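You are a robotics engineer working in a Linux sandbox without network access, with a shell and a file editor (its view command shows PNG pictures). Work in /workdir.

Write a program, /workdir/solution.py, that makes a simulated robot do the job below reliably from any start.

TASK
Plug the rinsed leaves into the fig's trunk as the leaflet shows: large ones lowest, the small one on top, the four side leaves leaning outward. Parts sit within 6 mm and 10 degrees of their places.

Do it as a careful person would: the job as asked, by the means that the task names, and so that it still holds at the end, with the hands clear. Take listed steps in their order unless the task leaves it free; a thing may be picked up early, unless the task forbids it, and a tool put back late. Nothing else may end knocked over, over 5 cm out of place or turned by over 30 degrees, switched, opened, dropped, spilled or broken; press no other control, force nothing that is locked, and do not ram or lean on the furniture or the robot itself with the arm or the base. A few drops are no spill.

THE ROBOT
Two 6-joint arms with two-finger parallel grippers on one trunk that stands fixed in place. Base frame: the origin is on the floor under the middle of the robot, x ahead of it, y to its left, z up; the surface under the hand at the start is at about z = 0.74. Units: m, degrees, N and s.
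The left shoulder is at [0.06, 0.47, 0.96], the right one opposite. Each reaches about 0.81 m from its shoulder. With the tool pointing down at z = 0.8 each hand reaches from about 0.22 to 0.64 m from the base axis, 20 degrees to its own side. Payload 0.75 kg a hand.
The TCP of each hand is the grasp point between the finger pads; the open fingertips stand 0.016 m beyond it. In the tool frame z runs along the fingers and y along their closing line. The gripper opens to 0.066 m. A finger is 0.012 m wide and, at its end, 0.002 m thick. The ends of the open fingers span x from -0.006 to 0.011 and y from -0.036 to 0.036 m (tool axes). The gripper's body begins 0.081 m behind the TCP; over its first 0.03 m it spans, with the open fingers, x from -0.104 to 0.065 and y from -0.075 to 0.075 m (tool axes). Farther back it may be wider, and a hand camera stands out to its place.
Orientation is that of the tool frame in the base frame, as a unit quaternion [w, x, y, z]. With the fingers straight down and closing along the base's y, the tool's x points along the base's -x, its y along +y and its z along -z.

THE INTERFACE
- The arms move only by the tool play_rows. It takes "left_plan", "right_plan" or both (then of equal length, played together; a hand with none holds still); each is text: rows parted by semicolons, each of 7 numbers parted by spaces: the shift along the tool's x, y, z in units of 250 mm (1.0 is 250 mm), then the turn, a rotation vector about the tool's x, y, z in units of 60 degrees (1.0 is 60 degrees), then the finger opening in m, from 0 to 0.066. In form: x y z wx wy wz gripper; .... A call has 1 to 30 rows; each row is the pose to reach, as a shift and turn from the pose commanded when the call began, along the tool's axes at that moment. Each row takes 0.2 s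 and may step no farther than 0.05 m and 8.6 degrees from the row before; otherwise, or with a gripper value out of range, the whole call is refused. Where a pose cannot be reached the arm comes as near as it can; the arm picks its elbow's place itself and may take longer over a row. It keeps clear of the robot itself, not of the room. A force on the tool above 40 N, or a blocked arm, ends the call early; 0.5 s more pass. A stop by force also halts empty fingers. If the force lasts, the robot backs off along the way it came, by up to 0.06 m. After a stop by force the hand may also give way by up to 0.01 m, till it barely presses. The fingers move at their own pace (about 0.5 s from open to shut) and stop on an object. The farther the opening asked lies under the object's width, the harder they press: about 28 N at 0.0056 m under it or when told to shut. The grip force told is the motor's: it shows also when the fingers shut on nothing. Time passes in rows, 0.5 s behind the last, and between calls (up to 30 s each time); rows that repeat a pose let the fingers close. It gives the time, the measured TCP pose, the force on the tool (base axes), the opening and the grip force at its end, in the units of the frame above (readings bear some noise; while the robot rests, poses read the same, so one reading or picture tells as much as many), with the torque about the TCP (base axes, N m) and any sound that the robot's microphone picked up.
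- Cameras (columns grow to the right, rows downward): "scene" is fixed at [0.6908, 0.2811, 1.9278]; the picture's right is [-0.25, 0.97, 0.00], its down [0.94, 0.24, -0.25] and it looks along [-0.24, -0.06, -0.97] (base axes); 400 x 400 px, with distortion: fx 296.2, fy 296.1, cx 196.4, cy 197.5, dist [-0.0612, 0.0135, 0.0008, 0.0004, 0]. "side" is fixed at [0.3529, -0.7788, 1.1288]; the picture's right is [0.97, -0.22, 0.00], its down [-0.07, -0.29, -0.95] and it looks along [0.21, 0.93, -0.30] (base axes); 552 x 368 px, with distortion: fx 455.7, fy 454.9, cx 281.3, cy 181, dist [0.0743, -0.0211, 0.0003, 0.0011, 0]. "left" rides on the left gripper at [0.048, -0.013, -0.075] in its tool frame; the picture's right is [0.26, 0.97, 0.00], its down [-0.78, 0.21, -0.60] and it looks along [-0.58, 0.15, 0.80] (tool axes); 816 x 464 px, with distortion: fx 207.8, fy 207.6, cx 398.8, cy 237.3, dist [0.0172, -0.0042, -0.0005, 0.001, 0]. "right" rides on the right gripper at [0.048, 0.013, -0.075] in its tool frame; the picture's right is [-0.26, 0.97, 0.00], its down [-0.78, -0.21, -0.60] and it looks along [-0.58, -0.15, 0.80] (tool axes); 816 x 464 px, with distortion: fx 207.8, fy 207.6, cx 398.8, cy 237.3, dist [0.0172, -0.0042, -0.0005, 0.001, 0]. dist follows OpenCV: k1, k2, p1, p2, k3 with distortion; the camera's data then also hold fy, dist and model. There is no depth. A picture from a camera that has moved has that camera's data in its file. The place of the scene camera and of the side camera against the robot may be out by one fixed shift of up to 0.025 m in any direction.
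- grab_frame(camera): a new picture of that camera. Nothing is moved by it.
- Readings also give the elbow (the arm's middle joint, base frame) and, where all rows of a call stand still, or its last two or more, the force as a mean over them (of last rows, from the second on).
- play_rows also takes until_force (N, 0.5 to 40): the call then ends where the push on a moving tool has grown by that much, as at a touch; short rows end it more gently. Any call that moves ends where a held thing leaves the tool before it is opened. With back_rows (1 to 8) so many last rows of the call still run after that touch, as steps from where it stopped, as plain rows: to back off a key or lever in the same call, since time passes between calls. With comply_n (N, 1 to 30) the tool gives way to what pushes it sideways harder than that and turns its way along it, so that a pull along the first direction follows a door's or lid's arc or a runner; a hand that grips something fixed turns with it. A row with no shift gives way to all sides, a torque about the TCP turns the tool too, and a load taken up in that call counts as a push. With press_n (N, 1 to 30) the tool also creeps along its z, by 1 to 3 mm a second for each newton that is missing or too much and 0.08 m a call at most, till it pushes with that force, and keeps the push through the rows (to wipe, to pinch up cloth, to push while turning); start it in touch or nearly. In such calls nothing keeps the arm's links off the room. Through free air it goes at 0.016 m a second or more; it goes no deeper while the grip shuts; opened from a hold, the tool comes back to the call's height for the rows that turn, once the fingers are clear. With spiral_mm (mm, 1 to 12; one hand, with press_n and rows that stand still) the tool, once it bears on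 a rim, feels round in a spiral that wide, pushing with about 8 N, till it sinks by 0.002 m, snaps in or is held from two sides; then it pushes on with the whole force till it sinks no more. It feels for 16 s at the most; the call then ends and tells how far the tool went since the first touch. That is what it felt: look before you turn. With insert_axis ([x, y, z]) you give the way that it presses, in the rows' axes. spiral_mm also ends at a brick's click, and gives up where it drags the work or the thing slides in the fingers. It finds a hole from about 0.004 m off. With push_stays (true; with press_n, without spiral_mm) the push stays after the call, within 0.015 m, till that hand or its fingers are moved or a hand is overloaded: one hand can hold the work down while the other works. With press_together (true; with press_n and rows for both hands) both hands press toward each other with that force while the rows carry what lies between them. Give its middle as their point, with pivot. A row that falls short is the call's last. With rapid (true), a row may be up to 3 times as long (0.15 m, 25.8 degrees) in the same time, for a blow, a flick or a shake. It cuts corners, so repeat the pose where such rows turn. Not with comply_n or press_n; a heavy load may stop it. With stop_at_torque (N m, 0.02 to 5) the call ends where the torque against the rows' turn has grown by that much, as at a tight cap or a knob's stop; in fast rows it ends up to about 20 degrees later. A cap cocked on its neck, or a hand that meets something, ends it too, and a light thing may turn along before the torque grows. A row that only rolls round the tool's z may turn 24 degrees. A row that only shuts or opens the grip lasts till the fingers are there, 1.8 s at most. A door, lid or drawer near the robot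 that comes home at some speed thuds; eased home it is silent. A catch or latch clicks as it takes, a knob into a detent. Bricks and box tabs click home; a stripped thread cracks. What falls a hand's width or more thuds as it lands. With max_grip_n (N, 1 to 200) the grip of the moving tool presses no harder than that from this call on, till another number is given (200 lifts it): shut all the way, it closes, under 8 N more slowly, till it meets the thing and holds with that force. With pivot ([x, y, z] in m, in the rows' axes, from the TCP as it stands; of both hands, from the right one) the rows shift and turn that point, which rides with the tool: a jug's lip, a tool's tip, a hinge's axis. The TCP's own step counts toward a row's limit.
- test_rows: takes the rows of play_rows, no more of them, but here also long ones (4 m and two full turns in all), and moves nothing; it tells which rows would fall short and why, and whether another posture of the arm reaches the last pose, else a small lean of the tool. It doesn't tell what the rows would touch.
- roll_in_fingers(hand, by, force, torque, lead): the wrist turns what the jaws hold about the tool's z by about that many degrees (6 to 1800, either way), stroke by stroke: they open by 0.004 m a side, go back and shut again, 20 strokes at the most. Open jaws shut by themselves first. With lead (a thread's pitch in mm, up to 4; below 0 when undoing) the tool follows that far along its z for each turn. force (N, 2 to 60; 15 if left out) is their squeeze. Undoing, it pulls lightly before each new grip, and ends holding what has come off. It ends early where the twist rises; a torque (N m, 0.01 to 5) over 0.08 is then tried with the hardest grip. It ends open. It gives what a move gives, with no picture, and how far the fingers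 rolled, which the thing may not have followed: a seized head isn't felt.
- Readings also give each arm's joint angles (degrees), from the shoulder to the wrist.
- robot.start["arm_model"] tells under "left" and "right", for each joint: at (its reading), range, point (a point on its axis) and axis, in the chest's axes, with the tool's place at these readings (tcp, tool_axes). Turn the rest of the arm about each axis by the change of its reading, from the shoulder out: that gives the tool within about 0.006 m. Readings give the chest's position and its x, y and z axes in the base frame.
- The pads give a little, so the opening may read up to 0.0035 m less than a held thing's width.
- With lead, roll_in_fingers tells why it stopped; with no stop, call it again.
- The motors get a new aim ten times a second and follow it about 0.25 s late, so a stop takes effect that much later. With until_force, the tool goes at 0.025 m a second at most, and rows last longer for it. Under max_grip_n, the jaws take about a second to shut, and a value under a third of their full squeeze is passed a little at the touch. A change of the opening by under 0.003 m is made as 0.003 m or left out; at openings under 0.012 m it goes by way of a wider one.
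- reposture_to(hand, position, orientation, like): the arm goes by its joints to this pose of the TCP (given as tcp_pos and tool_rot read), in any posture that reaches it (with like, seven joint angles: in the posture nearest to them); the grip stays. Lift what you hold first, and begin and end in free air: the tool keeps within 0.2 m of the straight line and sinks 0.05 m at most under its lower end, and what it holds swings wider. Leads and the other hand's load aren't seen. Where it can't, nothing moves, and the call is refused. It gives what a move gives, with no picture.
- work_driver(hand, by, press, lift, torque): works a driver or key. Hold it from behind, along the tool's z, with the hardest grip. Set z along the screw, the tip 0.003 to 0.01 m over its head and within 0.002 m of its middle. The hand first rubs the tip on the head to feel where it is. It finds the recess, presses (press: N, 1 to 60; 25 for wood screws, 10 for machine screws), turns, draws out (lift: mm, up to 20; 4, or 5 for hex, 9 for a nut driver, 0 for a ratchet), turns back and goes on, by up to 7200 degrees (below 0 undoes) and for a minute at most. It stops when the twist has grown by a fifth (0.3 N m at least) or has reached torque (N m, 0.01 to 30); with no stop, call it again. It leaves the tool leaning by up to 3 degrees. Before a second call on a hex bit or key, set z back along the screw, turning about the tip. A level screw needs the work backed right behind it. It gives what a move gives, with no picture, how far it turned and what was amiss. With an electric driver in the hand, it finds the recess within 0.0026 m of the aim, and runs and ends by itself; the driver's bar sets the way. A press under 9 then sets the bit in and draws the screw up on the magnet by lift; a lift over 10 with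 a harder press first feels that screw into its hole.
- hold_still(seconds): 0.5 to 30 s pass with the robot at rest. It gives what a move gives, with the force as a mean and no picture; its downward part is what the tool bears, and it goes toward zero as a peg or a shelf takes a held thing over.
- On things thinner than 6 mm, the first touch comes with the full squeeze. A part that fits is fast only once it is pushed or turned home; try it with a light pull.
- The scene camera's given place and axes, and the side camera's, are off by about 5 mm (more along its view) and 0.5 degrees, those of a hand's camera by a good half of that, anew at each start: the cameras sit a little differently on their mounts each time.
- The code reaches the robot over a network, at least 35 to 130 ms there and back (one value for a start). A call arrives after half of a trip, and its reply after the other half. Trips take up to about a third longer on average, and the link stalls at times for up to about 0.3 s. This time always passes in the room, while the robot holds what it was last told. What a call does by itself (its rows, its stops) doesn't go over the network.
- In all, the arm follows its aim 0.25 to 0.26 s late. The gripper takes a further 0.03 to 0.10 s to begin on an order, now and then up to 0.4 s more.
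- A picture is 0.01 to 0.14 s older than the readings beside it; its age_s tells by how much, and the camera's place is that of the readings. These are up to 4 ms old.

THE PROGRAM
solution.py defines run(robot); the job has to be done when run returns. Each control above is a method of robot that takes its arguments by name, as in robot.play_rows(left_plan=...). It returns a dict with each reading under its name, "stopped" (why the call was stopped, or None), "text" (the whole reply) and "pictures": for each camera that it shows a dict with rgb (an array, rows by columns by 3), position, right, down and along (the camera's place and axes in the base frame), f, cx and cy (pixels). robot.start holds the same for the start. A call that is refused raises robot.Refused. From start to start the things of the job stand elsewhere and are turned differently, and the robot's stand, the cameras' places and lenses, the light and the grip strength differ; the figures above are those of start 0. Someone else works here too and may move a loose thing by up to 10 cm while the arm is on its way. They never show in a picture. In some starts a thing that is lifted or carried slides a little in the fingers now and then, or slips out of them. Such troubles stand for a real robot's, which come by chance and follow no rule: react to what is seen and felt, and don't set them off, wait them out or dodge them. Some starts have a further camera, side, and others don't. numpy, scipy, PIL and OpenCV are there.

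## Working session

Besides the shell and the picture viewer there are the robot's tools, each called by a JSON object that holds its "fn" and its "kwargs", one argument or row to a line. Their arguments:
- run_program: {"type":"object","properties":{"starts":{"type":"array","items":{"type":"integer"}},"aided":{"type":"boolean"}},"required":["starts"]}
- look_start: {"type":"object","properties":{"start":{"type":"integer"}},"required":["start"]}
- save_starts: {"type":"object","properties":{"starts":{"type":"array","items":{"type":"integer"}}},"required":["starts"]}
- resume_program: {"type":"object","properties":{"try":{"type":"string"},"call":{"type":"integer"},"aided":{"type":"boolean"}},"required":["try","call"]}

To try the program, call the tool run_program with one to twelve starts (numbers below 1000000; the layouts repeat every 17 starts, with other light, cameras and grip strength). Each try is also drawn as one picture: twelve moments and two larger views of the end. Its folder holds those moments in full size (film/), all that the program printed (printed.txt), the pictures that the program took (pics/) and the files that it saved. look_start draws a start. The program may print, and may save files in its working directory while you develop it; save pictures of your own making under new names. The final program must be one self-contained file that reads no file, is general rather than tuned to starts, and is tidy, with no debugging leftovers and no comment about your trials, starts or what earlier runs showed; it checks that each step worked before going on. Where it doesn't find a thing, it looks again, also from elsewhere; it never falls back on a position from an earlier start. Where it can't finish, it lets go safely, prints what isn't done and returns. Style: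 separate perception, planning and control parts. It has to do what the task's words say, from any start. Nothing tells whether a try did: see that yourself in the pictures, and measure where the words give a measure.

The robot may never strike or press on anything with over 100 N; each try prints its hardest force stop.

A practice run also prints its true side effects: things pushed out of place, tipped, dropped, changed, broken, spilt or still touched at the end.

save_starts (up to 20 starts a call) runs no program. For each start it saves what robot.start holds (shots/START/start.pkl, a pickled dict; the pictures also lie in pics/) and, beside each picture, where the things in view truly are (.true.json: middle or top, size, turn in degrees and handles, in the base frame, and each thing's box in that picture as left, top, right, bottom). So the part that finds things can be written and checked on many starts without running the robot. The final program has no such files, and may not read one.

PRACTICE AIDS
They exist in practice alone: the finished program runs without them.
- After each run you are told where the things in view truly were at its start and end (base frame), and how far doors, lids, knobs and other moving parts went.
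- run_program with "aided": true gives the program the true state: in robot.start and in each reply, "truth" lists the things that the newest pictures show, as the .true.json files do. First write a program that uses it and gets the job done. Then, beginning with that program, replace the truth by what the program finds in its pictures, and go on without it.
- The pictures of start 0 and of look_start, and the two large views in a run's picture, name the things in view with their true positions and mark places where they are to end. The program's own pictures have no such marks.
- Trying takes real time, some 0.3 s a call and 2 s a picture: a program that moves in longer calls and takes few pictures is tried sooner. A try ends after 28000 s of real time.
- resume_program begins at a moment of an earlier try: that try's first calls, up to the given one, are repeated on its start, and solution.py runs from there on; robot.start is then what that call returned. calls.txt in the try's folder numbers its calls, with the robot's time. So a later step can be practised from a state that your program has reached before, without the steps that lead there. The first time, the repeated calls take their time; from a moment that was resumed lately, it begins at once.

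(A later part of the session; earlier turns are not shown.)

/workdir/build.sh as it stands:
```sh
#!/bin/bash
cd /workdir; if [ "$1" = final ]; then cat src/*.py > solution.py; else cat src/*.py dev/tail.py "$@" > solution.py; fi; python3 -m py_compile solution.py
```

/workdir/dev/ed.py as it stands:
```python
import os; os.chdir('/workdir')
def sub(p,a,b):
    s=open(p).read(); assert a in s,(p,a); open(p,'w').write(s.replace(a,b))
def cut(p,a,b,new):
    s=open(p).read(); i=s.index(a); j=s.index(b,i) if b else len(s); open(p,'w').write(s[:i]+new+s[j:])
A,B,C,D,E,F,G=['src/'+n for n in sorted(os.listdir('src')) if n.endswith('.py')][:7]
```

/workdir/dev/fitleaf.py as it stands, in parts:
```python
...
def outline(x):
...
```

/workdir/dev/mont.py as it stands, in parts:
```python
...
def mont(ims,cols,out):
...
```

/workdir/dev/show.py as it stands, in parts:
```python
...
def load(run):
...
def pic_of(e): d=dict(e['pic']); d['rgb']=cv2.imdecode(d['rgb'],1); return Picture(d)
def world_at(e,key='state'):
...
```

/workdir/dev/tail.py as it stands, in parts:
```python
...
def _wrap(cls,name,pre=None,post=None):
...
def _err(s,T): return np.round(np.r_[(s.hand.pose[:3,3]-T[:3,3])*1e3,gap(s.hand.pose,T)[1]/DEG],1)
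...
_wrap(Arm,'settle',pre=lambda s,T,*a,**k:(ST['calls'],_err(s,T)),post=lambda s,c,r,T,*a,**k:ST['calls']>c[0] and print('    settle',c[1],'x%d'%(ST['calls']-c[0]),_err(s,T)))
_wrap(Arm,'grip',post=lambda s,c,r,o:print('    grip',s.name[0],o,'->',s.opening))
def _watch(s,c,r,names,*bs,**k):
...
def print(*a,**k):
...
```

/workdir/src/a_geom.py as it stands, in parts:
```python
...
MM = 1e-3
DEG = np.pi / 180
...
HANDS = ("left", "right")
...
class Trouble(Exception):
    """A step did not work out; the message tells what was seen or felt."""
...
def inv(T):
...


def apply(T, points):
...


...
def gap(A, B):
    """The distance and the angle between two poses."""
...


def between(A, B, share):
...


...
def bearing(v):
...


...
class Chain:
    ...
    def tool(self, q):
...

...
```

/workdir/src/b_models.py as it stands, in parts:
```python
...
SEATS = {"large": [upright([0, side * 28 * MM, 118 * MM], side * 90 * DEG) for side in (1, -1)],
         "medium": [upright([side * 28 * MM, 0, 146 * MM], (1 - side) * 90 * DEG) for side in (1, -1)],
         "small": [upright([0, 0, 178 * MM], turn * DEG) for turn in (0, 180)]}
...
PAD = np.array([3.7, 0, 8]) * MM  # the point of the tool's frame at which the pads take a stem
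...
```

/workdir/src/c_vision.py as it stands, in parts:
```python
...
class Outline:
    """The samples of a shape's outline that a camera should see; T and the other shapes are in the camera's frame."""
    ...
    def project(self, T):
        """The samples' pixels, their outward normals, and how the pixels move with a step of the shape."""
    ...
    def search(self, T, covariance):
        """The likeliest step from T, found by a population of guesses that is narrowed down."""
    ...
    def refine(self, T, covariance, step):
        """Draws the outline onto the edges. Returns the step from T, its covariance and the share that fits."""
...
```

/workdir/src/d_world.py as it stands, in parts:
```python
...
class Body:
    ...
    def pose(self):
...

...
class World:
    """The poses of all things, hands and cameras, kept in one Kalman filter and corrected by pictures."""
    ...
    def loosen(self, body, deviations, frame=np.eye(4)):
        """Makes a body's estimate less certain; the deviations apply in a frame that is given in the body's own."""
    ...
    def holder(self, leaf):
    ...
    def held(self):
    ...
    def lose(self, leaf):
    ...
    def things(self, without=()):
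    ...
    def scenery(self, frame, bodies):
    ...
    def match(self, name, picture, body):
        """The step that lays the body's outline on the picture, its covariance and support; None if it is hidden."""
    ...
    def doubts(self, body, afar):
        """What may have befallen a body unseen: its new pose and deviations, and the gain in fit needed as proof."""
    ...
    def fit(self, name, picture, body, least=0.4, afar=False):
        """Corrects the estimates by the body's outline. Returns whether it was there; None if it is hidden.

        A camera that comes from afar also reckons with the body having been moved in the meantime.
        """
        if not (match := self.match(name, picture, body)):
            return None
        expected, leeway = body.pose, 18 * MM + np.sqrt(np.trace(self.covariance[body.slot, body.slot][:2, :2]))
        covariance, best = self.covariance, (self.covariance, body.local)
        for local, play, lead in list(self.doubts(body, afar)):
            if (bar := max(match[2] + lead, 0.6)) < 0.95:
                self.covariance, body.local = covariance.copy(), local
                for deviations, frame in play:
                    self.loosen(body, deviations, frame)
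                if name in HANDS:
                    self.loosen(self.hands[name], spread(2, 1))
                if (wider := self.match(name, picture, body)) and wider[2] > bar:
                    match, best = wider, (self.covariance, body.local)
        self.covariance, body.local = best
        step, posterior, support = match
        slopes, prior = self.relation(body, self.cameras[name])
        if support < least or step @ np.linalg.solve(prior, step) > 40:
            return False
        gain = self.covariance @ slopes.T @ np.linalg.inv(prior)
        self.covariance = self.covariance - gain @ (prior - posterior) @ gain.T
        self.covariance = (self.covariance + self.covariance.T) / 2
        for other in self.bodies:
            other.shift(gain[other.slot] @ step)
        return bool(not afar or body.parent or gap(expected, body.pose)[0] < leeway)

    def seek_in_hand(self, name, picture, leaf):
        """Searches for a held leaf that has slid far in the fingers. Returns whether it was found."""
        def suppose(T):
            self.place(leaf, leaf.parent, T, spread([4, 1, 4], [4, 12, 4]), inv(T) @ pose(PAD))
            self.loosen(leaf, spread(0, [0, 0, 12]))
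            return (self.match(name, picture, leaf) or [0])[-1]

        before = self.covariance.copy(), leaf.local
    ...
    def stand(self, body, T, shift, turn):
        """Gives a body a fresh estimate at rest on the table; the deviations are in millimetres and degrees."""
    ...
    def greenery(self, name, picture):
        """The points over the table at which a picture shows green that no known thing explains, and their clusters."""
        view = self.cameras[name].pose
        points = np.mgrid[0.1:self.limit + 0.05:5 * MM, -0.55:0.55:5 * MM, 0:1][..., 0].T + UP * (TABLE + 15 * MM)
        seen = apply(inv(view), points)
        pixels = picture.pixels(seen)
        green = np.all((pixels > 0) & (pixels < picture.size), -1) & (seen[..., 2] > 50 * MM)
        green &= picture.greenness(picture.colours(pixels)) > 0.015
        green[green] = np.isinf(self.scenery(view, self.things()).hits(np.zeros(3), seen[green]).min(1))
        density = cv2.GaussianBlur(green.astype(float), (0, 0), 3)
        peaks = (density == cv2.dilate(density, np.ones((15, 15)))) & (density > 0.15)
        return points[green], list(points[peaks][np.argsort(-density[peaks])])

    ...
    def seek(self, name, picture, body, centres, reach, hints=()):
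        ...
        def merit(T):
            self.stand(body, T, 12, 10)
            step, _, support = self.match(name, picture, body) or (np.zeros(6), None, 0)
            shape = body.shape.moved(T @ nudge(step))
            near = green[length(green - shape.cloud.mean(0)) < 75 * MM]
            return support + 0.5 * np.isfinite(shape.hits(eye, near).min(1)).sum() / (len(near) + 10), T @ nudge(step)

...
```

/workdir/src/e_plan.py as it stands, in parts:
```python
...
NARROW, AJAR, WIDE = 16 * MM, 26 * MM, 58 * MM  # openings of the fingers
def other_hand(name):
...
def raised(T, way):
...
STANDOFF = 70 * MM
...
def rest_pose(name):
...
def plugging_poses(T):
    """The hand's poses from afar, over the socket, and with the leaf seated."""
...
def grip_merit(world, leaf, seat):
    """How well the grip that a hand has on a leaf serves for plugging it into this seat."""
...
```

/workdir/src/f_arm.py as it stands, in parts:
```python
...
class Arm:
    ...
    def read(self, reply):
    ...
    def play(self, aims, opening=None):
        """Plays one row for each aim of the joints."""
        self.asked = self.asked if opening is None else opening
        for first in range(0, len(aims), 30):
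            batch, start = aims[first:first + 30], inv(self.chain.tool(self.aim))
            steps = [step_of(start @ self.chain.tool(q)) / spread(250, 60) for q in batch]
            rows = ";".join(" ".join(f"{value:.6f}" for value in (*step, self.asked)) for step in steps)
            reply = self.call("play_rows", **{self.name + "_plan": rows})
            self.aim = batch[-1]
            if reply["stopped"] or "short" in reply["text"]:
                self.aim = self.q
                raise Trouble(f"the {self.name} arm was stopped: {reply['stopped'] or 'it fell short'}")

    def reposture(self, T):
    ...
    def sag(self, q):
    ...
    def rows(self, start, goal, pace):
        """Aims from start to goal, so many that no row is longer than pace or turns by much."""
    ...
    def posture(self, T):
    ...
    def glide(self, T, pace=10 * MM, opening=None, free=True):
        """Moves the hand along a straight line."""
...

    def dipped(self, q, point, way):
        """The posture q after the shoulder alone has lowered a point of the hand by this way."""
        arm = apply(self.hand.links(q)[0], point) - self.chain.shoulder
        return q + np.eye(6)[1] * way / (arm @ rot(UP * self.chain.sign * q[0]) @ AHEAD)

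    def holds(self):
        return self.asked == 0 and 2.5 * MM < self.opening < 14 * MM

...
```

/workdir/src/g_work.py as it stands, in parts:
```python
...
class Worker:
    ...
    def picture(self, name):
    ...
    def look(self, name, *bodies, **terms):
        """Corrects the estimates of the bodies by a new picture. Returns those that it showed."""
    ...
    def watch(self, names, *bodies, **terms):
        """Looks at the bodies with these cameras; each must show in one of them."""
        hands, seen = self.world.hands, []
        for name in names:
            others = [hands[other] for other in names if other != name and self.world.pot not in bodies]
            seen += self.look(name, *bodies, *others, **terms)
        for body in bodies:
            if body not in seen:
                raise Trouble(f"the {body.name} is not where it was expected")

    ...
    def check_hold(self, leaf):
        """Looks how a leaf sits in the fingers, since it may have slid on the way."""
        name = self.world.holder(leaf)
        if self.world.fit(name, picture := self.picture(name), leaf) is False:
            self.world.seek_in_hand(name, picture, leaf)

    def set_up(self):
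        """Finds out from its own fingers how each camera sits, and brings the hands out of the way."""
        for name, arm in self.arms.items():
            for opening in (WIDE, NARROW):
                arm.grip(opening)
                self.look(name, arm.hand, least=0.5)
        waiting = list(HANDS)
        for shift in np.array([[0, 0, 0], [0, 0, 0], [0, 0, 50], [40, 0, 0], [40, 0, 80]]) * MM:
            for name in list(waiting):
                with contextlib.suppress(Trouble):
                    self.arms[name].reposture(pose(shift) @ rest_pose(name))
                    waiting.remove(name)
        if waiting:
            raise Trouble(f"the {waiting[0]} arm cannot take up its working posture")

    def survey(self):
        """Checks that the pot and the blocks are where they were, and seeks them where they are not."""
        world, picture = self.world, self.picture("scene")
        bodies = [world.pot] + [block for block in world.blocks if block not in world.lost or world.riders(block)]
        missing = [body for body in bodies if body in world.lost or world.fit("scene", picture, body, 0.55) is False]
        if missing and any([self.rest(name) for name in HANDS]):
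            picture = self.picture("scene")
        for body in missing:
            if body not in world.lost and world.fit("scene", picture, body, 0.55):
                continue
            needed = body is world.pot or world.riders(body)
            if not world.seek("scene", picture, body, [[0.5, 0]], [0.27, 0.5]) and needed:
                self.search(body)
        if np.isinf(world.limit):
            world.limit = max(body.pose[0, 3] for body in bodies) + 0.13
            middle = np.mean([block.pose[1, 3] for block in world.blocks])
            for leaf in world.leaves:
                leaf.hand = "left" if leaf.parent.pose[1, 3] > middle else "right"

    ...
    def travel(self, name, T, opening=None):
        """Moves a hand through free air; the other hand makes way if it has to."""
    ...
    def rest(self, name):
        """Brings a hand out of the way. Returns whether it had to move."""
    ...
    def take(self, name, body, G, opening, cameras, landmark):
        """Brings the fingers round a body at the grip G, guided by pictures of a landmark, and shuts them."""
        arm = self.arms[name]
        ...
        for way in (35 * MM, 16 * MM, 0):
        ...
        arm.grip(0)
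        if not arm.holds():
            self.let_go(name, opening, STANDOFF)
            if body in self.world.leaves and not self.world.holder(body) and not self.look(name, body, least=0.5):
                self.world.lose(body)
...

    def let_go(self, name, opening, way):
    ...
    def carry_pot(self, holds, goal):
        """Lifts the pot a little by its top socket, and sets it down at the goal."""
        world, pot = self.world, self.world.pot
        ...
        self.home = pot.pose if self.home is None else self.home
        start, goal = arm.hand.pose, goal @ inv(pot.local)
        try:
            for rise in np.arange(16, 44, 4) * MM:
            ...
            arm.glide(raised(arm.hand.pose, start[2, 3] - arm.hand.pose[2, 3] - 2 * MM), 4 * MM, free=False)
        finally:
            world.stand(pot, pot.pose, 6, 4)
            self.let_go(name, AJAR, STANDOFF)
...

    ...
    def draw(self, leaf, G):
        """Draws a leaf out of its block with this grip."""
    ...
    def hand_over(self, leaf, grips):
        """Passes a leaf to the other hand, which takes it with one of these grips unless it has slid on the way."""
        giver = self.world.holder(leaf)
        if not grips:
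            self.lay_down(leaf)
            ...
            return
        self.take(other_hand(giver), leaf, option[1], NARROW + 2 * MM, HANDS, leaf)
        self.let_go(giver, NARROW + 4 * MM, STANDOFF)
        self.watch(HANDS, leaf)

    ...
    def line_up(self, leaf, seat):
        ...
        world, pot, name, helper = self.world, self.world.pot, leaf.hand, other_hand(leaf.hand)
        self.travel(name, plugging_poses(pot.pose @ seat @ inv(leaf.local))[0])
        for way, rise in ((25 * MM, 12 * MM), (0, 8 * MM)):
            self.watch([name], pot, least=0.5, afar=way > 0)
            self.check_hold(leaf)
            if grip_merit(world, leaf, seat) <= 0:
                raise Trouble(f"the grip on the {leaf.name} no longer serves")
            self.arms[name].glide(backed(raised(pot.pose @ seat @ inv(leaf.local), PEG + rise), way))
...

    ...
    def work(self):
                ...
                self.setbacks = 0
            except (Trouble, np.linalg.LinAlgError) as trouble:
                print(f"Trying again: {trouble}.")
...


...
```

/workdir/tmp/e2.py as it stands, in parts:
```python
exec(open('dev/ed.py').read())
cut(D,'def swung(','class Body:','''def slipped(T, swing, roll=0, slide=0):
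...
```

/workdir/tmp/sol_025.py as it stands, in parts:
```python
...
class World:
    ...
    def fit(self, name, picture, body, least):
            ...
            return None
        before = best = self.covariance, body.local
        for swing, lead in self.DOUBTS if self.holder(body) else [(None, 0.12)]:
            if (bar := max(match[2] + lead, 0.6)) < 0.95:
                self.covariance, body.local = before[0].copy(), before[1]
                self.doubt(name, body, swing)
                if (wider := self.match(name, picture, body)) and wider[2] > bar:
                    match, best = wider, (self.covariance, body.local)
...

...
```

```bash
cd /workdir && grep -h '!!' runs/03[0-3]_start*/trace.txt | cut -c1-330 | head -40; grep -n "carry_pot" -A32 runs/033_start78/trace.txt | grep -E "carry_pot|glide|grip" | head -60
```

```text
   !! 149 stopped in row 6 (right hand): the held thing left the tool; the commanded pose is now the measured one | t: 230.5 left_tcp_pos: [0.4596, 0.0387, 0.8799]  left_ft_force: [-0.9, 1.3, 0.0]  left_width: 0.0162  left_joint angles: [38.3, 43.2, 0.0, 105.8, -31.0, -62.6, 12.8]  right_tcp_pos: [0.443, -0.2488, 0.871]  right_f
   !! 429 stopped in row 20 (right hand): the held thing left the tool; the commanded pose is now the measured one | t: 703.7 left_tcp_pos: [0.2686, 0.2195, 1.079]  left_ft_force: [-0.8, 0.7, -0.9]  left_width: 0.0162  left_joint angles: [14.4, -19.5, 0.0, 139.3, -91.8, -73.0, 61.5]  right_tcp_pos: [0.2751, -0.1947, 1.0699]  rig
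   !! 277 stopped in row 15 (right hand): the held thing left the tool; the commanded pose is now the measured one | t: 413.1 left_tcp_pos: [0.296, 0.0798, 0.931]  left_ft_force: [-0.1, 0.7, 0.6]  left_width: 0.02  left_joint angles: [72.9, 9.6, 0.0, 131.5, 60.7, -39.4, 118.0]  right_tcp_pos: [0.3586, 0.0443, 0.9312]  right_ft_f
   !! 495 stopped in row 5 (left hand): the arm was blocked; the commanded pose is now the measured one | t: 743.1 left_tcp_pos: [0.4205, 0.1167, 0.9608]  left_ft_force: [0.9, 0.7, -0.3] left_mean force: [11.13, 17.7, 1.99]  left_width: 0.0078  left_joint angles: [43.0, 13.9, 0.0, 129.6, -5.3, -43.6, 95.9]  right_tcp_pos: [0.390
   !! 532 stopped in row 25 (right hand): the held thing left the tool; the commanded pose is now the measured one | t: 766.7 left_tcp_pos: [0.3576, 0.1341, 1.0858]  left_ft_force: [-1.2, 0.8, -0.2]  left_width: 0.02  left_joint angles: [23.2, 10.8, 0.0, 98.9, -104.7, -82.2, -62.0]  right_tcp_pos: [0.3371, -0.0081, 0.9928]  righ
17:[c11 t17 r104 cpu22] carry_pot 
22-    glide r [ 0.2 -0.4  0.6  0.3] F [-6. -4.  2.]
24-    glide r [-0.3 -0.4  1.5  0.2] F [-5. -4.  2.]
26-    glide r [-0.2  0.2  1.   0.1] F [-6. -4.  3.]
33-    grip r 0 -> 0.012
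34-    glide r [ -0.7  -1.4 -15.4   1.6] F [ 9.  5. -9.]
35-    glide r [ -0.9  -1.2 -19.    1.8] F [ 4.  1. -9.]
36-    glide r [ -1.1  -1.3 -22.9   2.2] F [  7.   3. -13.]
37-    glide r [ -1.7  -0.9 -27.1   2.4] F [ 10.   4. -13.]
38-    glide r [ -2.1  -0.7 -31.    2.9] F [  7.   4. -15.]
39-    glide r [ -2.2  -1.6 -35.    3.3] F [  7.   4. -15.]
40-    glide r [ -2.5  -1.4 -38.5   3.6] F [  7.   3. -16.]
41-    glide r [  1.6  -5.3 -37.3   4.2] F [ 13.  10. -20.]
42-    glide r [-0.5  0.4  4.4  0.7] F [-7. -6.  7.]
44-    grip r 0.026000000000000002 -> 0.026
45-    glide r [0.7 0.9 0.7 0.2] F [ 4.  4. -5.]
46-    glide r [1.  1.1 0.7 0.3] F [ 4.  5. -4.]
206:[c141 t216 r320 cpu44] carry_pot 
211-    glide l [-0.1 -0.8  1.8  0.4] F [-3.  5.  2.]
214-    glide l [-0.3  0.   1.1  0.3] F [-3.  5.  2.]
216-    glide l [-0.1  0.   2.2  0.5] F [-3.  5.  2.]
219-    grip l 0 -> 0.012
220-    glide l [ -1.2   2.  -15.5   1.6] F [ 6. -8. -9.]
221-    glide l [ -1.4   2.1 -19.4   2.2] F [  1.  -2. -12.]
222-    glide l [ -0.8   2.5 -23.2   2.4] F [  1.  -2. -13.]
223-    glide l [ -1.1   2.7 -27.    2.7] F [  3.  -5. -14.]
224-    glide l [ -2.    1.9 -30.8   3.2] F [  4.  -8. -15.]
225-    glide l [ -2.8   1.6 -34.1   3.4] F [  4.  -9. -15.]
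226-    glide l [ -1.3   3.1 -38.5   3.8] F [  5.  -9. -18.]
227-    glide l [ -1.2   3.2 -16.    1.8] F [-7.  5. -5.]
228-    glide l [-2.3  0.8  3.7  0.4] F [-7.  5.  8.]
230-    grip l 0.026000000000000002 -> 0.026
231-    glide l [-0.2  0.5 -1.2  0.5] F [ 6. -3. -4.]
232-    glide l [ 0.1 -0.6 -0.9  0.4] F [ 7. -4. -4.]
238-    glide r [-1.7 -1.5 -1.9  0.6] F [-4. -2.  3.]
931:[c606 t878 r1136 cpu122] carry_pot 
936-    glide l [0.  0.8 0.2 0.1] F [-5.  3.  2.]
938-    glide l [-0.1  0.3  0.8  0.3] F [-5.  3.  4.]
940-    glide l [0.5 1.  1.3 0.2] F [-4.  3.  3.]
944-    grip l 0 -> 0.012
945-    glide l [ -1.3   0.9 -15.5   1.8] F [  7.  -5. -11.]
946-    glide l [ -0.8   1.  -19.    2. ] F [  2.  -0. -11.]
947-    glide l [ -2.2   0.7 -23.2   2.2] F [  8.  -5. -13.]
948-    glide l [ -2.2   0.2 -27.2   2.5] F [  7.  -4. -14.]
949-    glide l [ -2.1   1.2 -30.9   2.7] F [ 11.  -7. -16.]
950-    glide l [ -1.9   1.2 -34.7   3. ] F [ 10.  -7. -20.]
951-    glide l [ -2.3   1.5 -38.1   3.6] F [  6.  -5. -17.]
952-    glide l [ 2.3  2.7 -4.9  1.2] F [-9.  9.  1.]
953-    glide l [ 1.8 -2.8 37.8  4.2] F [-2.  2. 15.]
955-    grip l 0.026000000000000002 -> 0.0208
956-    glide l [4.1 4.  2.4 0.7] F [ 5. -5. -4.]
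957-    glide l [ 4.   4.3 -2.8  0.8] F [ 6. -5. -5.]
978:[c638 t949 r1207 cpu131] carry_pot 
983-    glide l [-1.3 -1.  -0.9  0.6] F [-6.  3.  4.]
985-    glide l [-1.  -1.1 -1.5  0.4] F [-4.  3.  3.]
988-    glide l [-1.6 -0.8 -1.4  0.3] F [-6.  4.  3.]
993-    grip l 0 -> 0.012
994-    glide l [ -0.5   0.  -16.    1.4] F [ 8. -5. -9.]
995-    glide l [ -1.6   1.1 -19.6   1.7] F [  7.  -5. -11.]
996-    glide l [ -1.1   0.7 -23.4   1.9] F [  8.  -5. -13.]
```

```bash
cd /workdir && cat tmp/s6.py; python3 tmp/s6.py 2>&1 | tail -70
```

```text
exec(open('/workdir/dev/show.py').read().split("if __name__")[0])
import re
for f in sorted(glob.glob('/workdir/runs/025_start*/log.pkl')+glob.glob('/workdir/runs/03[03]_start*/log.pkl')):
    tr=open(f.replace('log.pkl','trace.txt')).read().split('\n'); back=False
    log=None
    for i,l in enumerate(tr):
        if 'put_pot_back' in l: back=True
        if re.match(r'\[.*\] carry_pot',l):
            j=next((j for j in range(i,min(i+60,len(tr))) if 'grip' in tr[j] or 'Trying' in tr[j]))
            if 'Trying' in tr[j]: continue
            n=[int(m.group(1)) for x in tr[i:j] if (m:=re.match(r'\s+#(\d+)',x))][-1]
            if log is None: log={e['n']:e for e in pickle.load(open(f,'rb'))['log']}
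            W,by=world_at(log[n],'after'); h=log[n]['name']; G=inv(W.pot.pose)@W.hands[h].pose
            g=[]; k=j+1
            while 'glide' in tr[k] or '!!' in tr[k] or 'let_go' in tr[k] and 0:
                m=re.match(r'\s+glide \w \[(.*?)\] F \[(.*?)\]',tr[k]); k+=1
                if m: g.append((float(m.group(1).split()[2]),float(m.group(2).split()[2])))
            nx=next(x for x in tr[k:] if 'sees pot' in x)
            print(f[14:25],'BACK' if back else 'out ',h[0],'pitch %.0f r%.2f'%(-np.arcsin(G[2,2])/DEG,length((W.pot.pose[:3,3]-W.hands[h].parent.chain.shoulder)[:2])),tr[j].split()[-1],'lifts',len(g)-2,'rise %.0f'%(16+4*(len(g)-3)+g[-3][0]),'then %.0f'%(16+4*(len(g)-3)+g[-2][0]),'down %.0f'%g[-1][0],'Fz',[int(x[1]) for x in g[-3:]],nx.split('pot:')[1][:60])
025_start29 out  r pitch 10 r0.69 0.0118 lifts 7 rise 1 then 0 down 2 Fz [-17, -21, 6]  True n330 s0.92 m2 [10.4  0.4 -0.3 -0.  -0.2 -0.1]
025_start29 BACK r pitch -12 r0.60 0.0119 lifts 7 rise 2 then 22 down 3 Fz [-24, -5, 3]  True n247 s0.80 m1 [ 5.3  0.8  0.4 -0.2 -0.7  0.2]
025_start30 out  r pitch 10 r0.71 0.0119 lifts 7 rise 2 then -4 down -2 Fz [-15, -17, 0]  True n325 s0.92 m2 [ 6.7  1.7 -5.5  0.1  1.2  0.4]
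025_start30 BACK r pitch -12 r0.62 0.0119 lifts 7 rise 1 then 24 down 3 Fz [-21, -4, 4]  True n237 s0.84 m1 [ 4.9 -1.6  0.7 -0.5 -1.2 -0.7]
025_start31 out  r pitch 10 r0.67 0.0119 lifts 7 rise 2 then 16 down 2 Fz [-17, -11, 6]  True n307 s0.92 m1 [-1.1 -7.3  0.4 -0.6  0.9  0.4]
025_start31 BACK l pitch -12 r0.66 0.0119 lifts 7 rise 1 then 20 down 4 Fz [-22, -4, 5]  True n260 s0.78 m0 [-3.6  1.4  0.3  0.3  0.   0.1]
025_start32 out  r pitch 10 r0.69 0.0119 lifts 7 rise 2 then -0 down 1 Fz [-16, -22, 7]  True n302 s0.90 m2 [-0.9  7.4 -3.4 -0.8  0.2  0.1]
025_start32 BACK l pitch -12 r0.62 0.0119 lifts 7 rise 2 then 21 down 4 Fz [-20, -4, 3]  True n243 s0.78 m1 [-6.3  0.3 -1.1  0.3  0.6 -0.2]
025_start33 out  r pitch 10 r0.67 0.0118 lifts 7 rise 2 then 19 down 3 Fz [-16, -14, 8]  True n298 s0.92 m0 [-1.3 -4.5 -0.9  0.1 -0.4  0.5]
025_start42 out  r pitch 11 r0.70 0.012 lifts 6 rise 2 then 0 down 2 Fz [-15, -21, 7]  True n310 s0.87 m2 [ 1.6  9.8 -1.1 -0.1  0.1  0.1]
030_start48 out  r pitch 10 r0.67 0.012 lifts 6 rise 2 then 22 down 2 Fz [-15, -6, 7]  True n322 s0.92 m1 [-2.3 -5.1 -1.1 -0.4  0.7 -0.2]
030_start48 BACK l pitch -12 r0.67 0.012 lifts 7 rise 2 then 18 down 5 Fz [-21, -4, 5]  True n257 s0.80 m1 [-3.4  1.5  0.5  1.  -0.5  0.9]
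030_start49 out  r pitch 10 r0.69 0.0119 lifts 7 rise 2 then -0 down 2 Fz [-18, -21, 6]  True n314 s0.94 m2 [  1.3 -11.1  -1.9   0.4  -0.2  -0.2]
030_start49 out  l pitch 10 r0.65 0.0119 lifts 7 rise 1 then 23 down 0 Fz [-16, -6, 4]  True n327 s0.84 m0 [-2.1  0.5 -3.8 -0.2 -0.5  0.1]
030_start49 BACK l pitch -12 r0.67 0.0119 lifts 7 rise 1 then 20 down 6 Fz [-18, -4, 6]  True n273 s0.81 m1 [ 3.1  1.3  1.7  1.  -0.1  0.2]
030_start50 out  r pitch 10 r0.67 0.0118 lifts 6 rise 2 then 15 down 2 Fz [-15, -16, 9]  True n296 s0.93 m0 [-1.2  3.9 -1.5 -0.2  0.4 -0.2]
030_start51 out  r pitch 10 r0.68 0.0119 lifts 7 rise 1 then -2 down -0 Fz [-18, -20, -6]  True n335 s0.95 m3 [ 9.7 -0.2 -4.   0.1  0.7  0.2]
030_start51 BACK r pitch -12 r0.63 0.0119 lifts 7 rise 1 then 24 down 2 Fz [-23, -4, 5]  True n243 s0.92 m0 [ 2.8 -1.  -0.9 -0.   0.3  0.1]
030_start52 out  l pitch 10 r0.75 0.0119 lifts 7 rise 4 then 13 down 11 Fz [-14, -7, 9]  True n327 s0.86 m2 [ -0.4 -10.2  11.8  -2.7   0.2   0.2]
030_start52 BACK r pitch -12 r0.66 0.0119 lifts 7 rise 1 then 12 down 3 Fz [-20, -9, 6]  True n249 s0.91 m1 [ 4.9 -0.9  0.9 -0.6  0.   0.3]
030_start53 out  l pitch 10 r0.74 0.012 lifts 7 rise 10 then 17 down 17 Fz [-12, -7, 12]  True n282 s0.94 m2 [-2.9 -0.7  7.5 -2.   0.8 -0.1]
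030_start53 BACK r pitch -11 r0.67 0.012 lifts 7 rise 2 then 22 down 2 Fz [-17, -4, 6]  True n238 s0.86 m2 [ 6.9 -2.5  0.9 -0.4 -1.5 -0.3]
030_start54 out  l pitch 10 r0.75 0.0119 lifts 7 rise 2 then 5 down 6 Fz [-14, -14, 6]  True n329 s0.92 m6 [-23.2   0.3   0.4  -0.3   0.4  -0.6]
030_start54 out  r pitch 10 r0.60 0.0119 lifts 4 rise 5 then 2 down 4 Fz [-14, -15, 5]  True n317 s0.94 m1 [ 0.4 -8.6  0.9 -0.2  0.1  0.2]
030_start55 out  r pitch 10 r0.67 0.0119 lifts 7 rise 2 then 1 down 2 Fz [-18, -24, 6]  True n321 s0.96 m2 [-1.2 10.5 -0.2  0.2 -0.3 -0.8]
030_start56 out  r pitch 10 r0.68 0.0119 lifts 7 rise 2 then -0 down 1 Fz [-16, -18, 4]  True n339 s0.93 m1 [ 6.8 -1.2 -2.9 -0.3  0.7 -0.4]
030_start56 BACK r pitch -12 r0.65 0.0119 lifts 7 rise 1 then 24 down 3 Fz [-21, -4, 4]  True n247 s0.81 m0 [ 4.8  1.4  0.3  0.4 -0.2  0.3]
030_start57 out  l pitch 10 r0.72 0.0119 lifts 7 rise 1 then -0 down 1 Fz [-15, -15, 4]  True n309 s0.78 m2 [ 1.2 -8.2 -3.   0.5 -0.2  0.4]
030_start57 BACK r pitch -12 r0.68 0.0119 lifts 7 rise 0 then 19 down 3 Fz [-18, -4, 6]  True n241 s0.92 m1 [ 4.6 -2.7  0.2 -0.1 -0.3  0.2]
030_start58 out  r pitch 10 r0.67 0.0118 lifts 6 rise 2 then 2 down 4 Fz [-15, -19, 6]  True n313 s0.91 m1 [-1.1 10.4  0.9  0.5  0.2 -0.4]
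030_start59 out  r pitch 10 r0.70 0.0118 lifts 7 rise 1 then 1 down 3 Fz [-16, -20, 6]  True n317 s0.91 m1 [ 0.4  9.3 -0.3  0.2  0.  -0.5]
033_start74 out  l pitch 10 r0.72 0.0118 lifts 7 rise 1 then -2 down -0 Fz [-15, -19, 1]  True n310 s0.84 m2 [-1.4  7.  -4.8 -1.  -0.  -0.1]
033_start75 out  r pitch 10 r0.66 0.0119 lifts 7 rise 2 then 3 down 5 Fz [-17, -20, 8]  True n313 s0.94 m1 [ 0.5 -8.   2.2 -0.8  0.1 -0.3]
033_start76 out  r pitch 10 r0.70 0.012 lifts 4 rise 2 then 8 down 3 Fz [-13, -15, 8]  True n300 s0.93 m0 [-1.   3.7 -0.2  0.2  0.1  0.2]
033_start77 out  r pitch 10 r0.67 0.012 lifts 7 rise 2 then 19 down 5 Fz [-16, -14, 10]  True n302 s0.93 m0 [-0.3 -3.2  1.5 -0.6  0.2  0.1]
033_start78 out  r pitch 10 r0.67 0.012 lifts 7 rise 2 then 3 down 4 Fz [-16, -20, 7]  True n314 s0.95 m1 [-0.7  9.4  1.   0.4  0.4 -0.4]
033_start78 out  l pitch 10 r0.65 0.012 lifts 7 rise 2 then 24 down 4 Fz [-18, -5, 8]  True n324 s0.88 m0 [ 4.5  0.9  1.1  0.2 -0.6  0.7]
033_start78 BACK l pitch -11 r0.65 0.012 lifts 7 rise 2 then 35 down 38 Fz [-17, 1, 15]  False n132 s0.23 m11 [27.3 12.2 17.   1.3 -2.3  1.8]
033_start78 BACK l pitch -12 r0.67 0.012 lifts 7 rise 1 then 19 down 8 Fz [-18, -4, 7]  True n265 s0.86 m7 [-18.3  -1.5   1.5  -0.1  -0.1   2.5]
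033_start79 out  l pitch 10 r0.72 0.0119 lifts 5 rise 2 then 10 down 5 Fz [-14, -8, 5]  True n336 s0.86 m1 [ 6.3  0.7  2.1  0.2 -1.1  0.8]
033_start79 BACK l pitch -12 r0.64 0.0119 lifts 7 rise 1 then 22 down 4 Fz [-21, -4, 5]  True n240 s0.82 m0 [ 0.8  0.6  1.3  0.2  0.  -0.3]
033_start80 out  r pitch 10 r0.69 0.012 lifts 7 rise 2 then 2 down 3 Fz [-17, -21, 4]  True n334 s0.94 m2 [-11.3   1.1  -0.5   0.1   0.   -0.3]
033_start80 BACK r pitch -12 r0.58 0.012 lifts 4 rise 2 then 12 down 4 Fz [-18, -4, 5]  True n242 s0.92 m0 [ 1.  -0.3  0.2  0.1  0.3  0.5]
033_start81 out  r pitch 10 r0.71 0.012 lifts 7 rise 1 then -6 down -4 Fz [-16, -21, 0]  True n335 s0.92 m4 [ 7.  -1.6 -9.  -0.4  1.8  0.4]
033_start81 BACK r pitch -12 r0.64 0.012 lifts 7 rise 2 then 23 down 3 Fz [-22, -5, 4]  True n242 s0.89 m0 [ 2.9  0.6  0.5 -0.3  0.   0.2]
033_start82 out  r pitch 10 r0.67 0.0118 lifts 7 rise 2 then 17 down 1 Fz [-18, -8, 5]  True n309 s0.94 m1 [-0.2 -7.  -1.6 -0.   0.5  0.2]
033_start82 BACK l pitch -12 r0.66 0.0118 lifts 7 rise 1 then 19 down 4 Fz [-19, -5, 6]  True n277 s0.81 m0 [-2.6  1.   0.2  0.2 -0.   0.8]
033_start83 out  r pitch 10 r0.69 0.0119 lifts 7 rise 2 then -2 down 0 Fz [-17, -25, -1]  True n317 s0.88 m3 [ 1.8 11.  -4.  -0.5  0.1  0. ]
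033_start84 out  r pitch 10 r0.67 0.012 lifts 6 rise 2 then 1 down 3 Fz [-17, -18, 6]  True n304 s0.93 m1 [ 1.  -7.9 -1.9  0.4 -0.6 -0.4]
033_start84 out  l pitch 11 r0.63 0.012 lifts 6 rise 2 then 21 down 1 Fz [-17, -6, 6]  True n310 s0.96 m1 [-4.8 -2.5 -0.5 -0.3  0.   0.4]
033_start85 out  r pitch 10 r0.68 0.0118 lifts 7 rise 2 then -0 down 1 Fz [-16, -19, 4]  True n323 s0.90 m1 [ 7.8  2.  -1.8  0.3  0.2 -0.2]
033_start85 BACK r pitch -11 r0.61 0.0118 lifts 7 rise 1 then 23 down 3 Fz [-21, -5, 5]  True n238 s0.90 m0 [ 2.7 -0.5 -0.3  0.2  0.3  0.1]
```

```bash
cd /workdir && grep -n "#22[0-9] \|#23[0-2] " -B1 -A1 runs/033_start75/trace.txt | cut -c1-170 | head -70; python3 - <<'E'
import glob,re,numpy as np
S=[]
for f in sorted(glob.glob('runs/03[03]_start*/trace.txt')+glob.glob('runs/02[45]_start*/trace.txt')):
    tr=open(f).read().split('\n')
    for i,l in enumerate(tr):
        if 'check_hold' in l:
            m=re.search(r'#(\d+) .* (True|False|None)(?: n(\d+) s([\d.]+))?',tr[i+1])
            if m and m.group(4): S.append((float(m.group(4)),int(m.group(3)),f[5:16],m.group(1),m.group(2)))
            elif m: print(f,tr[i+1])
print(len(S),np.percentile([s[0] for s in S],[1,2,5,10,50]),np.percentile([s[1] for s in S],[1,5,50]))
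for s in sorted(S)[:25]: print(s)
E
grep -h "grip . 0 ->" runs/03[03]_start*/trace.txt | awk '{print $NF}' | sort | uniq -c
```

```text
754-    settle [ 1.5 -2.9  0.8  0.2] x1 [ 0.1 -0.2 -1.1  0.2]
755:   #220 l sees small leaf : True n130 s0.83 WIDE(0.79) m2 [ 1.3 -1.3  1.5 -0.4  0.4 -0.3]
756:   #220 l sees right hand: True n140 s0.62 m1 [-0.1 -0.1 -0.3 -0.2  0.1  0.3]
757:   #221 r sees small leaf : True n104 s0.96 m0 [-0.  -0.  -0.   0.  -0.1  0. ]
758:   #221 r sees left hand: True n153 s0.58 m4 [ 0.6 -0.5 -1.1 -0.2 -0.4  0.1]
759-    held az -31 pitch -89 roll 1 pad [ -0.   -1.5 -12.1]
760-    settle [ 0.8 -1.7 -0.6  1. ] x2 [ 0.6 -0.2 -0.4  1.2]
761:   #222 l sees small leaf : True n131 s0.87 m1 [ 0.3 -0.   0.3 -0.1  0.1 -0. ]
762:   #222 l sees right hand: True n110 s0.72 m0 [-0.1  0.   0.  -0.   0.1  0. ]
763:   #223 r sees small leaf : True n103 s0.93 m0 [-0.  -0.  -0.   0.  -0.1  0. ]
764:   #223 r sees left hand: True n155 s0.45 m2 [-0.  -0.5 -0.2 -0.   0.1  0.2]
765-    held az -32 pitch -89 roll 1 pad [ -0.1  -1.4 -12.1]
--
771-    glide r [-0.2  0.2  1.2  0.5] F [ 3.  4. -3.]
772:   #224 l sees small leaf : True n120 s0.85 m0 [-0.  -0.3  0.2 -0.7  0.4  0.1]
773:   #224 l sees right hand: True n60 s0.65 m0 [ 1.5  0.   0.1  0.1  0.  -0.1]
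774:   #225 r sees small leaf : True n86 s0.86 m2 [ 0.7 -1.3  0.6  0.8  0.1 -0.1]
775:   #225 r sees left hand: False n201 s0.40 m1 [-0.6 -0.   0.3 -0.2  0.4 -0.1]
776-    held az 105 pitch 44 roll -0 pad [ 0.5 -0.9 18.2]
--
778- [c471 t678 r936 cpu98] travel left
779:   #226 l sees pot: True n218 s0.80 m1 [-3.4  4.1 -0.3  0.6 -0.5  0.2]
780- [c473 t686 r944 cpu99] check_hold small leaf of the long block
781:   #227 l sees small leaf : True n48 s0.63 WIDE(0.30) m4 [-2.7  8.9  0.8 16.3  5.9  2.2]
782-Trying again: the grip on the small leaf of the long block no longer serves.
--
793-[c481 t700 r955 cpu99] survey 
794:   #228 s sees pot: True n333 s0.86 m0 [ 0.2  0.1 -0.  -0.  -0.1 -0.1]
795:   #228 s sees long block: True n105 s0.93 m0 [-0.1  0.   0.1  0.  -0.  -0. ]
796:   #228 s sees short block: True n87 s0.77 m0 [-0.1 -0.1  0.2 -0.  -0.   0. ]
797-[c482 t700 r956 cpu99] plant small leaf of the long block
--
799-[c482 t700 r956 cpu99] find_fallen small leaf of the long block
800:   #229 s sees small leaf : False n90 s0.54 m1 [ 4.2 -7.9  2.9 -7.2 -3.2  1. ]
801-[c483 t700 r960 cpu102] search small leaf of the long block
802- [c483 t700 r960 cpu102] view right
803:   #230 r sees small leaf : True n119 s0.86 m0 [ 0.2 -0.4 -1.1 -1.   1.6 -6.1]
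804-Trying again: the small leaf of the long block lies out of reach.
--
814-[c492 t734 r989 cpu112] survey 
815:   #231 s sees pot: True n331 s0.86 m0 [ 0.1  0.   0.  -0.  -0.  -0.1]
816:   #231 s sees long block: True n106 s0.94 m0 [-0.1  0.   0.1  0.  -0.  -0. ]
817:   #231 s sees short block: True n87 s0.78 m0 [-0.1 -0.1  0.2 -0.  -0.   0. ]
818-[c493 t734 r991 cpu112] plant small leaf of the long block
--
820-[c493 t734 r991 cpu112] find_fallen small leaf of the long block
821:   #232 s sees small leaf : False n60 s0.48 m0 [ 4.9 -2.9 -2.2 -0.4 -5.6  1.8]
822-[c494 t734 r997 cpu115] search small leaf of the long block
236 [0.667 0.687 0.73  0.77  0.9  ] [55.35 62.   95.5 ]
(0.2, 85, '033_start78', '71', 'False')
(0.63, 48, '033_start75', '227', 'True')
(0.66, 95, '033_start74', '92', 'True')
(0.68, 75, '033_start76', '140', 'True')
(0.68, 97, '033_start74', '94', 'True')
(0.69, 86, '033_start82', '153', 'True')
(0.71, 88, '033_start82', '155', 'True')
(0.71, 113, '033_start74', '209', 'True')
(0.72, 75, '033_start79', '135', 'True')
(0.72, 126, '033_start74', '171', 'True')
(0.73, 74, '033_start79', '137', 'True')
(0.73, 126, '033_start80', '209', 'True')
(0.73, 150, '033_start77', '167', 'True')
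(0.75, 70, '033_start75', '139', 'True')
(0.75, 76, '033_start81', '149', 'True')
(0.75, 79, '033_start77', '139', 'True')
(0.75, 81, '033_start76', '138', 'True')
(0.75, 121, '033_start82', '16', 'True')
(0.75, 122, '033_start76', '225', 'True')
(0.76, 62, '033_start78', '337', 'True')
(0.76, 149, '033_start82', '217', 'True')
(0.77, 80, '033_start77', '137', 'True')
(0.77, 83, '033_start78', '147', 'True')
(0.77, 84, '033_start78', '145', 'True')
(0.77, 125, '033_start81', '200', 'True')
      7 0.0041
      8 0.0042
     60 0.0043
     28 0.0044
      5 0.0045
      2 0.0046
      1 0.005
      3 0.0054
      1 0.0056
      1 0.0058
      1 0.0059
      1 0.0062
      3 0.0063
      1 0.0064
      4 0.0065
      4 0.0066
      9 0.0067
     16 0.0068
     36 0.0069
     72 0.007
     16 0.0071
     30 0.0072
     36 0.0073
      8 0.0118
     18 0.0119
     16 0.012
```

```bash
cd /workdir && cp -r src tmp/src_033 && python3 - <<'E'
exec(open('dev/ed.py').read())
sub(F,'''                self.aim = self.q
                raise Trouble(f"the {self.name} arm was stopped''','''                for name, arm in self.arms.items():
                    if arm is self or name + " hand" in str(reply["stopped"]):
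                        arm.aim = arm.q
                raise Trouble(f"the {self.name} arm was stopped''')
sub(F,'''    def dipped(self, q, point, way):''','''    def skim(self, goal):
        """Moves a heavy thing along the table, pulling upward only so hard that it barely leaves it."""
        start, pull = self.hand.pose, 14 * MM
        for share in np.linspace(0, 1, 10):
            q = self.posture(raised(between(start, goal, share), pull))
            self.play(self.rows(self.aim, q + self.leads.mean(0) + self.sag(q), 8 * MM))
            pull = np.clip(pull + 1.5 * (start[2, 3] + 2 * MM - self.hand.pose[2, 3]), 10 * MM, 38 * MM)
        self.glide(raised(self.hand.pose, start[2, 3] - self.hand.pose[2, 3] - 2 * MM), 4 * MM, free=False)

    def dipped(self, q, point, way):''')
sub(F,'''    def holds(self):
        return self.asked == 0 and 2.5 * MM < self.opening < 14 * MM''','''    def holds(self, thinnest=2.5 * MM):
        """Whether the fingers are shut on something; a stem is thicker than the default, a blade is not."""
        return self.asked == 0 and thinnest < self.opening < 14 * MM''')
cut(G,'''        start, goal = arm.hand.pose, goal @ inv(pot.local)
''','''        finally:
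            world.stand(pot, pot.pose, 6, 4)''','''        try:
            arm.skim(goal @ inv(pot.local))
''')
sub(G,'"""Lifts the pot a little by its top socket, and sets it down at the goal."""','"""Takes the pot by its top socket, and carries it just clear of the table to the goal."""')
sub(G,'''        """Looks at the bodies with these cameras; each must show in one of them."""''','''        """Looks at the bodies with these cameras; each must show in one of them, and the first must show something."""''')
sub(G,'''            seen += self.look(name, *bodies, *others, **terms)
''','''            if not (seen := seen + self.look(name, *bodies, *others, **terms)):
                break
''')
sub(G,'''        self.take(other_hand(giver), leaf, option[1], NARROW + 2 * MM, HANDS, leaf)
        self.let_go(giver, NARROW + 4 * MM, STANDOFF)
        self.watch(HANDS, leaf)''','''        self.take(taker, leaf, option[1], NARROW + 2 * MM, [taker, giver], leaf)
        self.let_go(giver, NARROW + 4 * MM, STANDOFF)
        self.watch([giver, taker], leaf)''')
sub(G,'''        giver = self.world.holder(leaf)
        if not grips:''','''        taker = other_hand(giver := self.world.holder(leaf))
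        if not grips:''')
sub(G,'''        if self.world.fit(name, picture := self.picture(name), leaf) is False:
            self.world.seek_in_hand''','''        if self.world.fit(name, picture := self.picture(name), leaf, 0.65) is False or not self.arms[name].holds():
            self.world.seek_in_hand''')
sub(G,'''            if not arm.holds():
                world.lose(leaf)
        if not world.riders''','''            if not arm.holds(0.8 * MM):
                world.lose(leaf)
        if not world.riders''')
sub(G,'''        self.rest(name)
        arm.reposture(rest_pose(name))

    def recover(self):
''','''        with contextlib.suppress(Trouble):
            self.rest(name)
        if gap(arm.hand.pose, rest_pose(name))[0] < 0.1:
            arm.reposture(rest_pose(name))

    def recover(self):
        """Brings both hands clear after a failed step, and trusts the arms' readings less than before."""
        for hand in self.world.hands.values():
            self.world.loosen(hand.parent, World.JOINT_ERROR)
''')
sub(G,'''        self.travel(name, plugging_poses(pot.pose @ seat @ inv(leaf.local))[0])
''','''        planned = leaf.local
        self.travel(name, plugging_poses(pot.pose @ seat @ inv(planned))[0])
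''')
sub(G,'''            if grip_merit(world, leaf, seat) <= 0:
                raise Trouble(f"the grip on the {leaf.name} no longer serves")''','''            if np.greater(gap(planned, leaf.local), (3 * MM, 6 * DEG)).any() and grip_merit(world, leaf, seat) <= 0:
                raise Trouble(f"the {leaf.name} has slid in the fingers")''')
sub(G,'except (Trouble, np.linalg.LinAlgError) as trouble:','except (Trouble, ValueError) as trouble:')
sub(D,'0.1:self.limit + 0.05:5 * MM','0.1:self.limit - 0.02:5 * MM')
sub(D,'''        covariance, best = self.covariance, (self.covariance, body.local)
        for local, play, lead in list(self.doubts(body, afar)):
            if (bar := max(match[2] + lead, 0.6)) < 0.95:
                self.covariance, body.local = covariance.copy(), local''','''        before = best = self.covariance, body.local
        for local, play, lead in list(self.doubts(body, afar)):
            if (bar := max(match[2] + lead, 0.6)) < 0.95:
                self.covariance, body.local = before[0].copy(), local''')
sub(D,'''> 40:
            return False''','''> 40:
            self.covariance, body.local = before
            return False''')
E
grep -n "def match" -A12 src/d_world.py
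```

```text
166:    def match(self, name, picture, body):
167-        """The step that lays the body's outline on the picture, its covariance and support; None if it is hidden."""
168-        camera, parts = self.cameras[name], self.ensemble(name, body)
169-        shape, screens = self.scenery(body.pose, parts), self.scenery(camera.pose, self.things(parts))
170-        T, prior = inv(camera.pose) @ body.pose, self.relation(body, camera)[1]
171-        if (outline := Outline(picture, T, shape, screens, most=150)).count < 15:
172-            return None
173-        step = outline.search(T, prior)
174-        if (outline := Outline(picture, T @ nudge(step), shape, screens)).count < 15:
175-            return None
176-        return outline.refine(T, prior, step)
177-
178-    def doubts(self, body, afar):
```

```bash
cd /workdir && python3 - <<'E'
exec(open('dev/ed.py').read())
sub(G,'self.watch([giver, taker], leaf)','self.watch([taker, giver], leaf)')
sub(D,'''        """The step that lays the body's outline on the picture, its covariance and support; None if it is hidden."""''',
'''        """The step that lays a body's outline on the picture, its covariance, support and length; None if hidden."""''')
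sub(D,'        return outline.refine(T, prior, step)\n','        return *outline.refine(T, prior, step), outline.count\n')
sub(D,'step, posterior, support = match','step, posterior, support, _ = match')
sub(D,'''            return (self.match(name, picture, leaf) or [0])[-1]
''','''            *_, support, count = self.match(name, picture, leaf) or (0, 0)
            return support * count / (count + 20)
''')
sub(D,'step, _, support = self.match(name, picture, body) or (np.zeros(6), None, 0)','step, _, support, _ = self.match(name, picture, body) or (np.zeros(6), None, 0, 0)')
s=open('dev/tail.py').read()
if "'skim'" not in s:
    s=s.replace("_wrap(Arm,'grip',","_wrap(Arm,'skim',pre=lambda s,T:ST.__setitem__('sk',(s.hand.pose[2,3],[])),post=lambda s,c,r,T:print('    skim',np.round(ST.pop('sk')[1]),_err(s,T)))\n_wrap(Arm,'play',post=lambda s,c,r,*a,**k:'sk' in ST and ST['sk'][1].append(((s.hand.pose[2,3]-ST['sk'][0])*1e3,(s.chain.tool(s.aim-s.sag(s.q))[2,3]-s.chain.tool(s.q)[2,3])*1e3)))\n_wrap(Arm,'grip',")
    s=s.replace("print('    skim',np.round(ST.pop('sk')[1]),","print('    skim',np.round(ST.pop('sk')[1]).astype(int).T.tolist(),")
    open('dev/tail.py','w').write(s)
E
./build.sh; cat > tmp/s9.py <<'E'
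exec(open('/workdir/dev/show.py').read().split("if __name__")[0])
ims=[]
for run,n in (('33:75',227),('30:54',173),('33:78',71),('33:74',92),('33:76',140),('33:82',153)):
    L={e['n']:e for e in load(run)['log']}; e=L[n]
    W,by=world_at(e); leaf=W.held(); name=W.holder(leaf); pic=pic_of(e)
    def d():
        G=inv(leaf.local); return 'az %.0f pitch %.0f roll %.0f pad'%(bearing(G[:3,2])/DEG,-np.arcsin(G[2,2])/DEG,np.arcsin(G[2,1])/DEG),np.round(apply(G,PAD)*1e3,1)
    a=d(); t=time.time(); r=W.seek_in_hand(name,pic,leaf); print(run,n,a,'->',r,d(),W.match(name,pic,leaf)[2:],'%.0fs'%(time.time()-t),[round(grip_merit(W,leaf,s),2) for s in SEATS[leaf.size]])
    o=Outline(pic,inv(W.cameras[name].pose)@leaf.pose,leaf.shape,W.scenery(W.cameras[name].pose,W.things([leaf])))
    ims.append(draw(pic,[(o.project(inv(W.cameras[name].pose)@leaf.pose)[0],(255,0,255))],(280,0,520,380),1.5,.7))
mont(ims,3,'/workdir/tmp/a.png')
E
python3 tmp/s9.py
```

```text
33:75 227 ('az 105 pitch 44 roll -0 pad', array([ 0.5, -0.9, 18.2])) -> True ('az 102 pitch 30 roll 10 pad', array([ 0.9,  2.2, 39. ])) (np.float64(0.6933797909407666), np.int64(103)) 5s [-inf, -inf]
30:54 173 ('az 1 pitch 25 roll 0 pad', array([-0.8, -0. , 12.8])) -> True ('az 36 pitch -41 roll 0 pad', array([-7.6, -5.7, 22.7])) (np.float64(0.8975609756097562), np.int64(159)) 6s [-inf, -inf]
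33:78 71 ('az 1 pitch 25 roll -0 pad', array([ 0.8,  0.2, 14.6])) -> True ('az 50 pitch -14 roll 4 pad', array([-4.1, -5.1, 19.9])) (np.float64(0.8869565217391305), np.int64(129)) 7s [-inf, -inf]
33:74 92 ('az 110 pitch 16 roll -1 pad', array([-0.4,  0.7, 14.1])) -> True ('az 120 pitch 41 roll 2 pad', array([-0.7,  1.6, 16.7])) (np.float64(0.6861313868613139), np.int64(100)) 8s [-inf, -inf]
33:76 140 ('az -165 pitch -1 roll -0 pad', array([ 0.9,  0.3, 15.4])) -> False ('az -165 pitch -1 roll -0 pad', array([ 0.9,  0.3, 15.4])) (np.float64(0.7207207207207207), np.int64(75)) 7s [-inf, 1]
33:82 153 ('az -165 pitch -1 roll 0 pad', array([ 0. ,  0.1, 16.9])) -> True ('az 180 pitch 13 roll -3 pad', array([ 1.6,  0.4, 17.2])) (np.float64(0.761467889908257), np.int64(74)) 7s [1, -inf]
```

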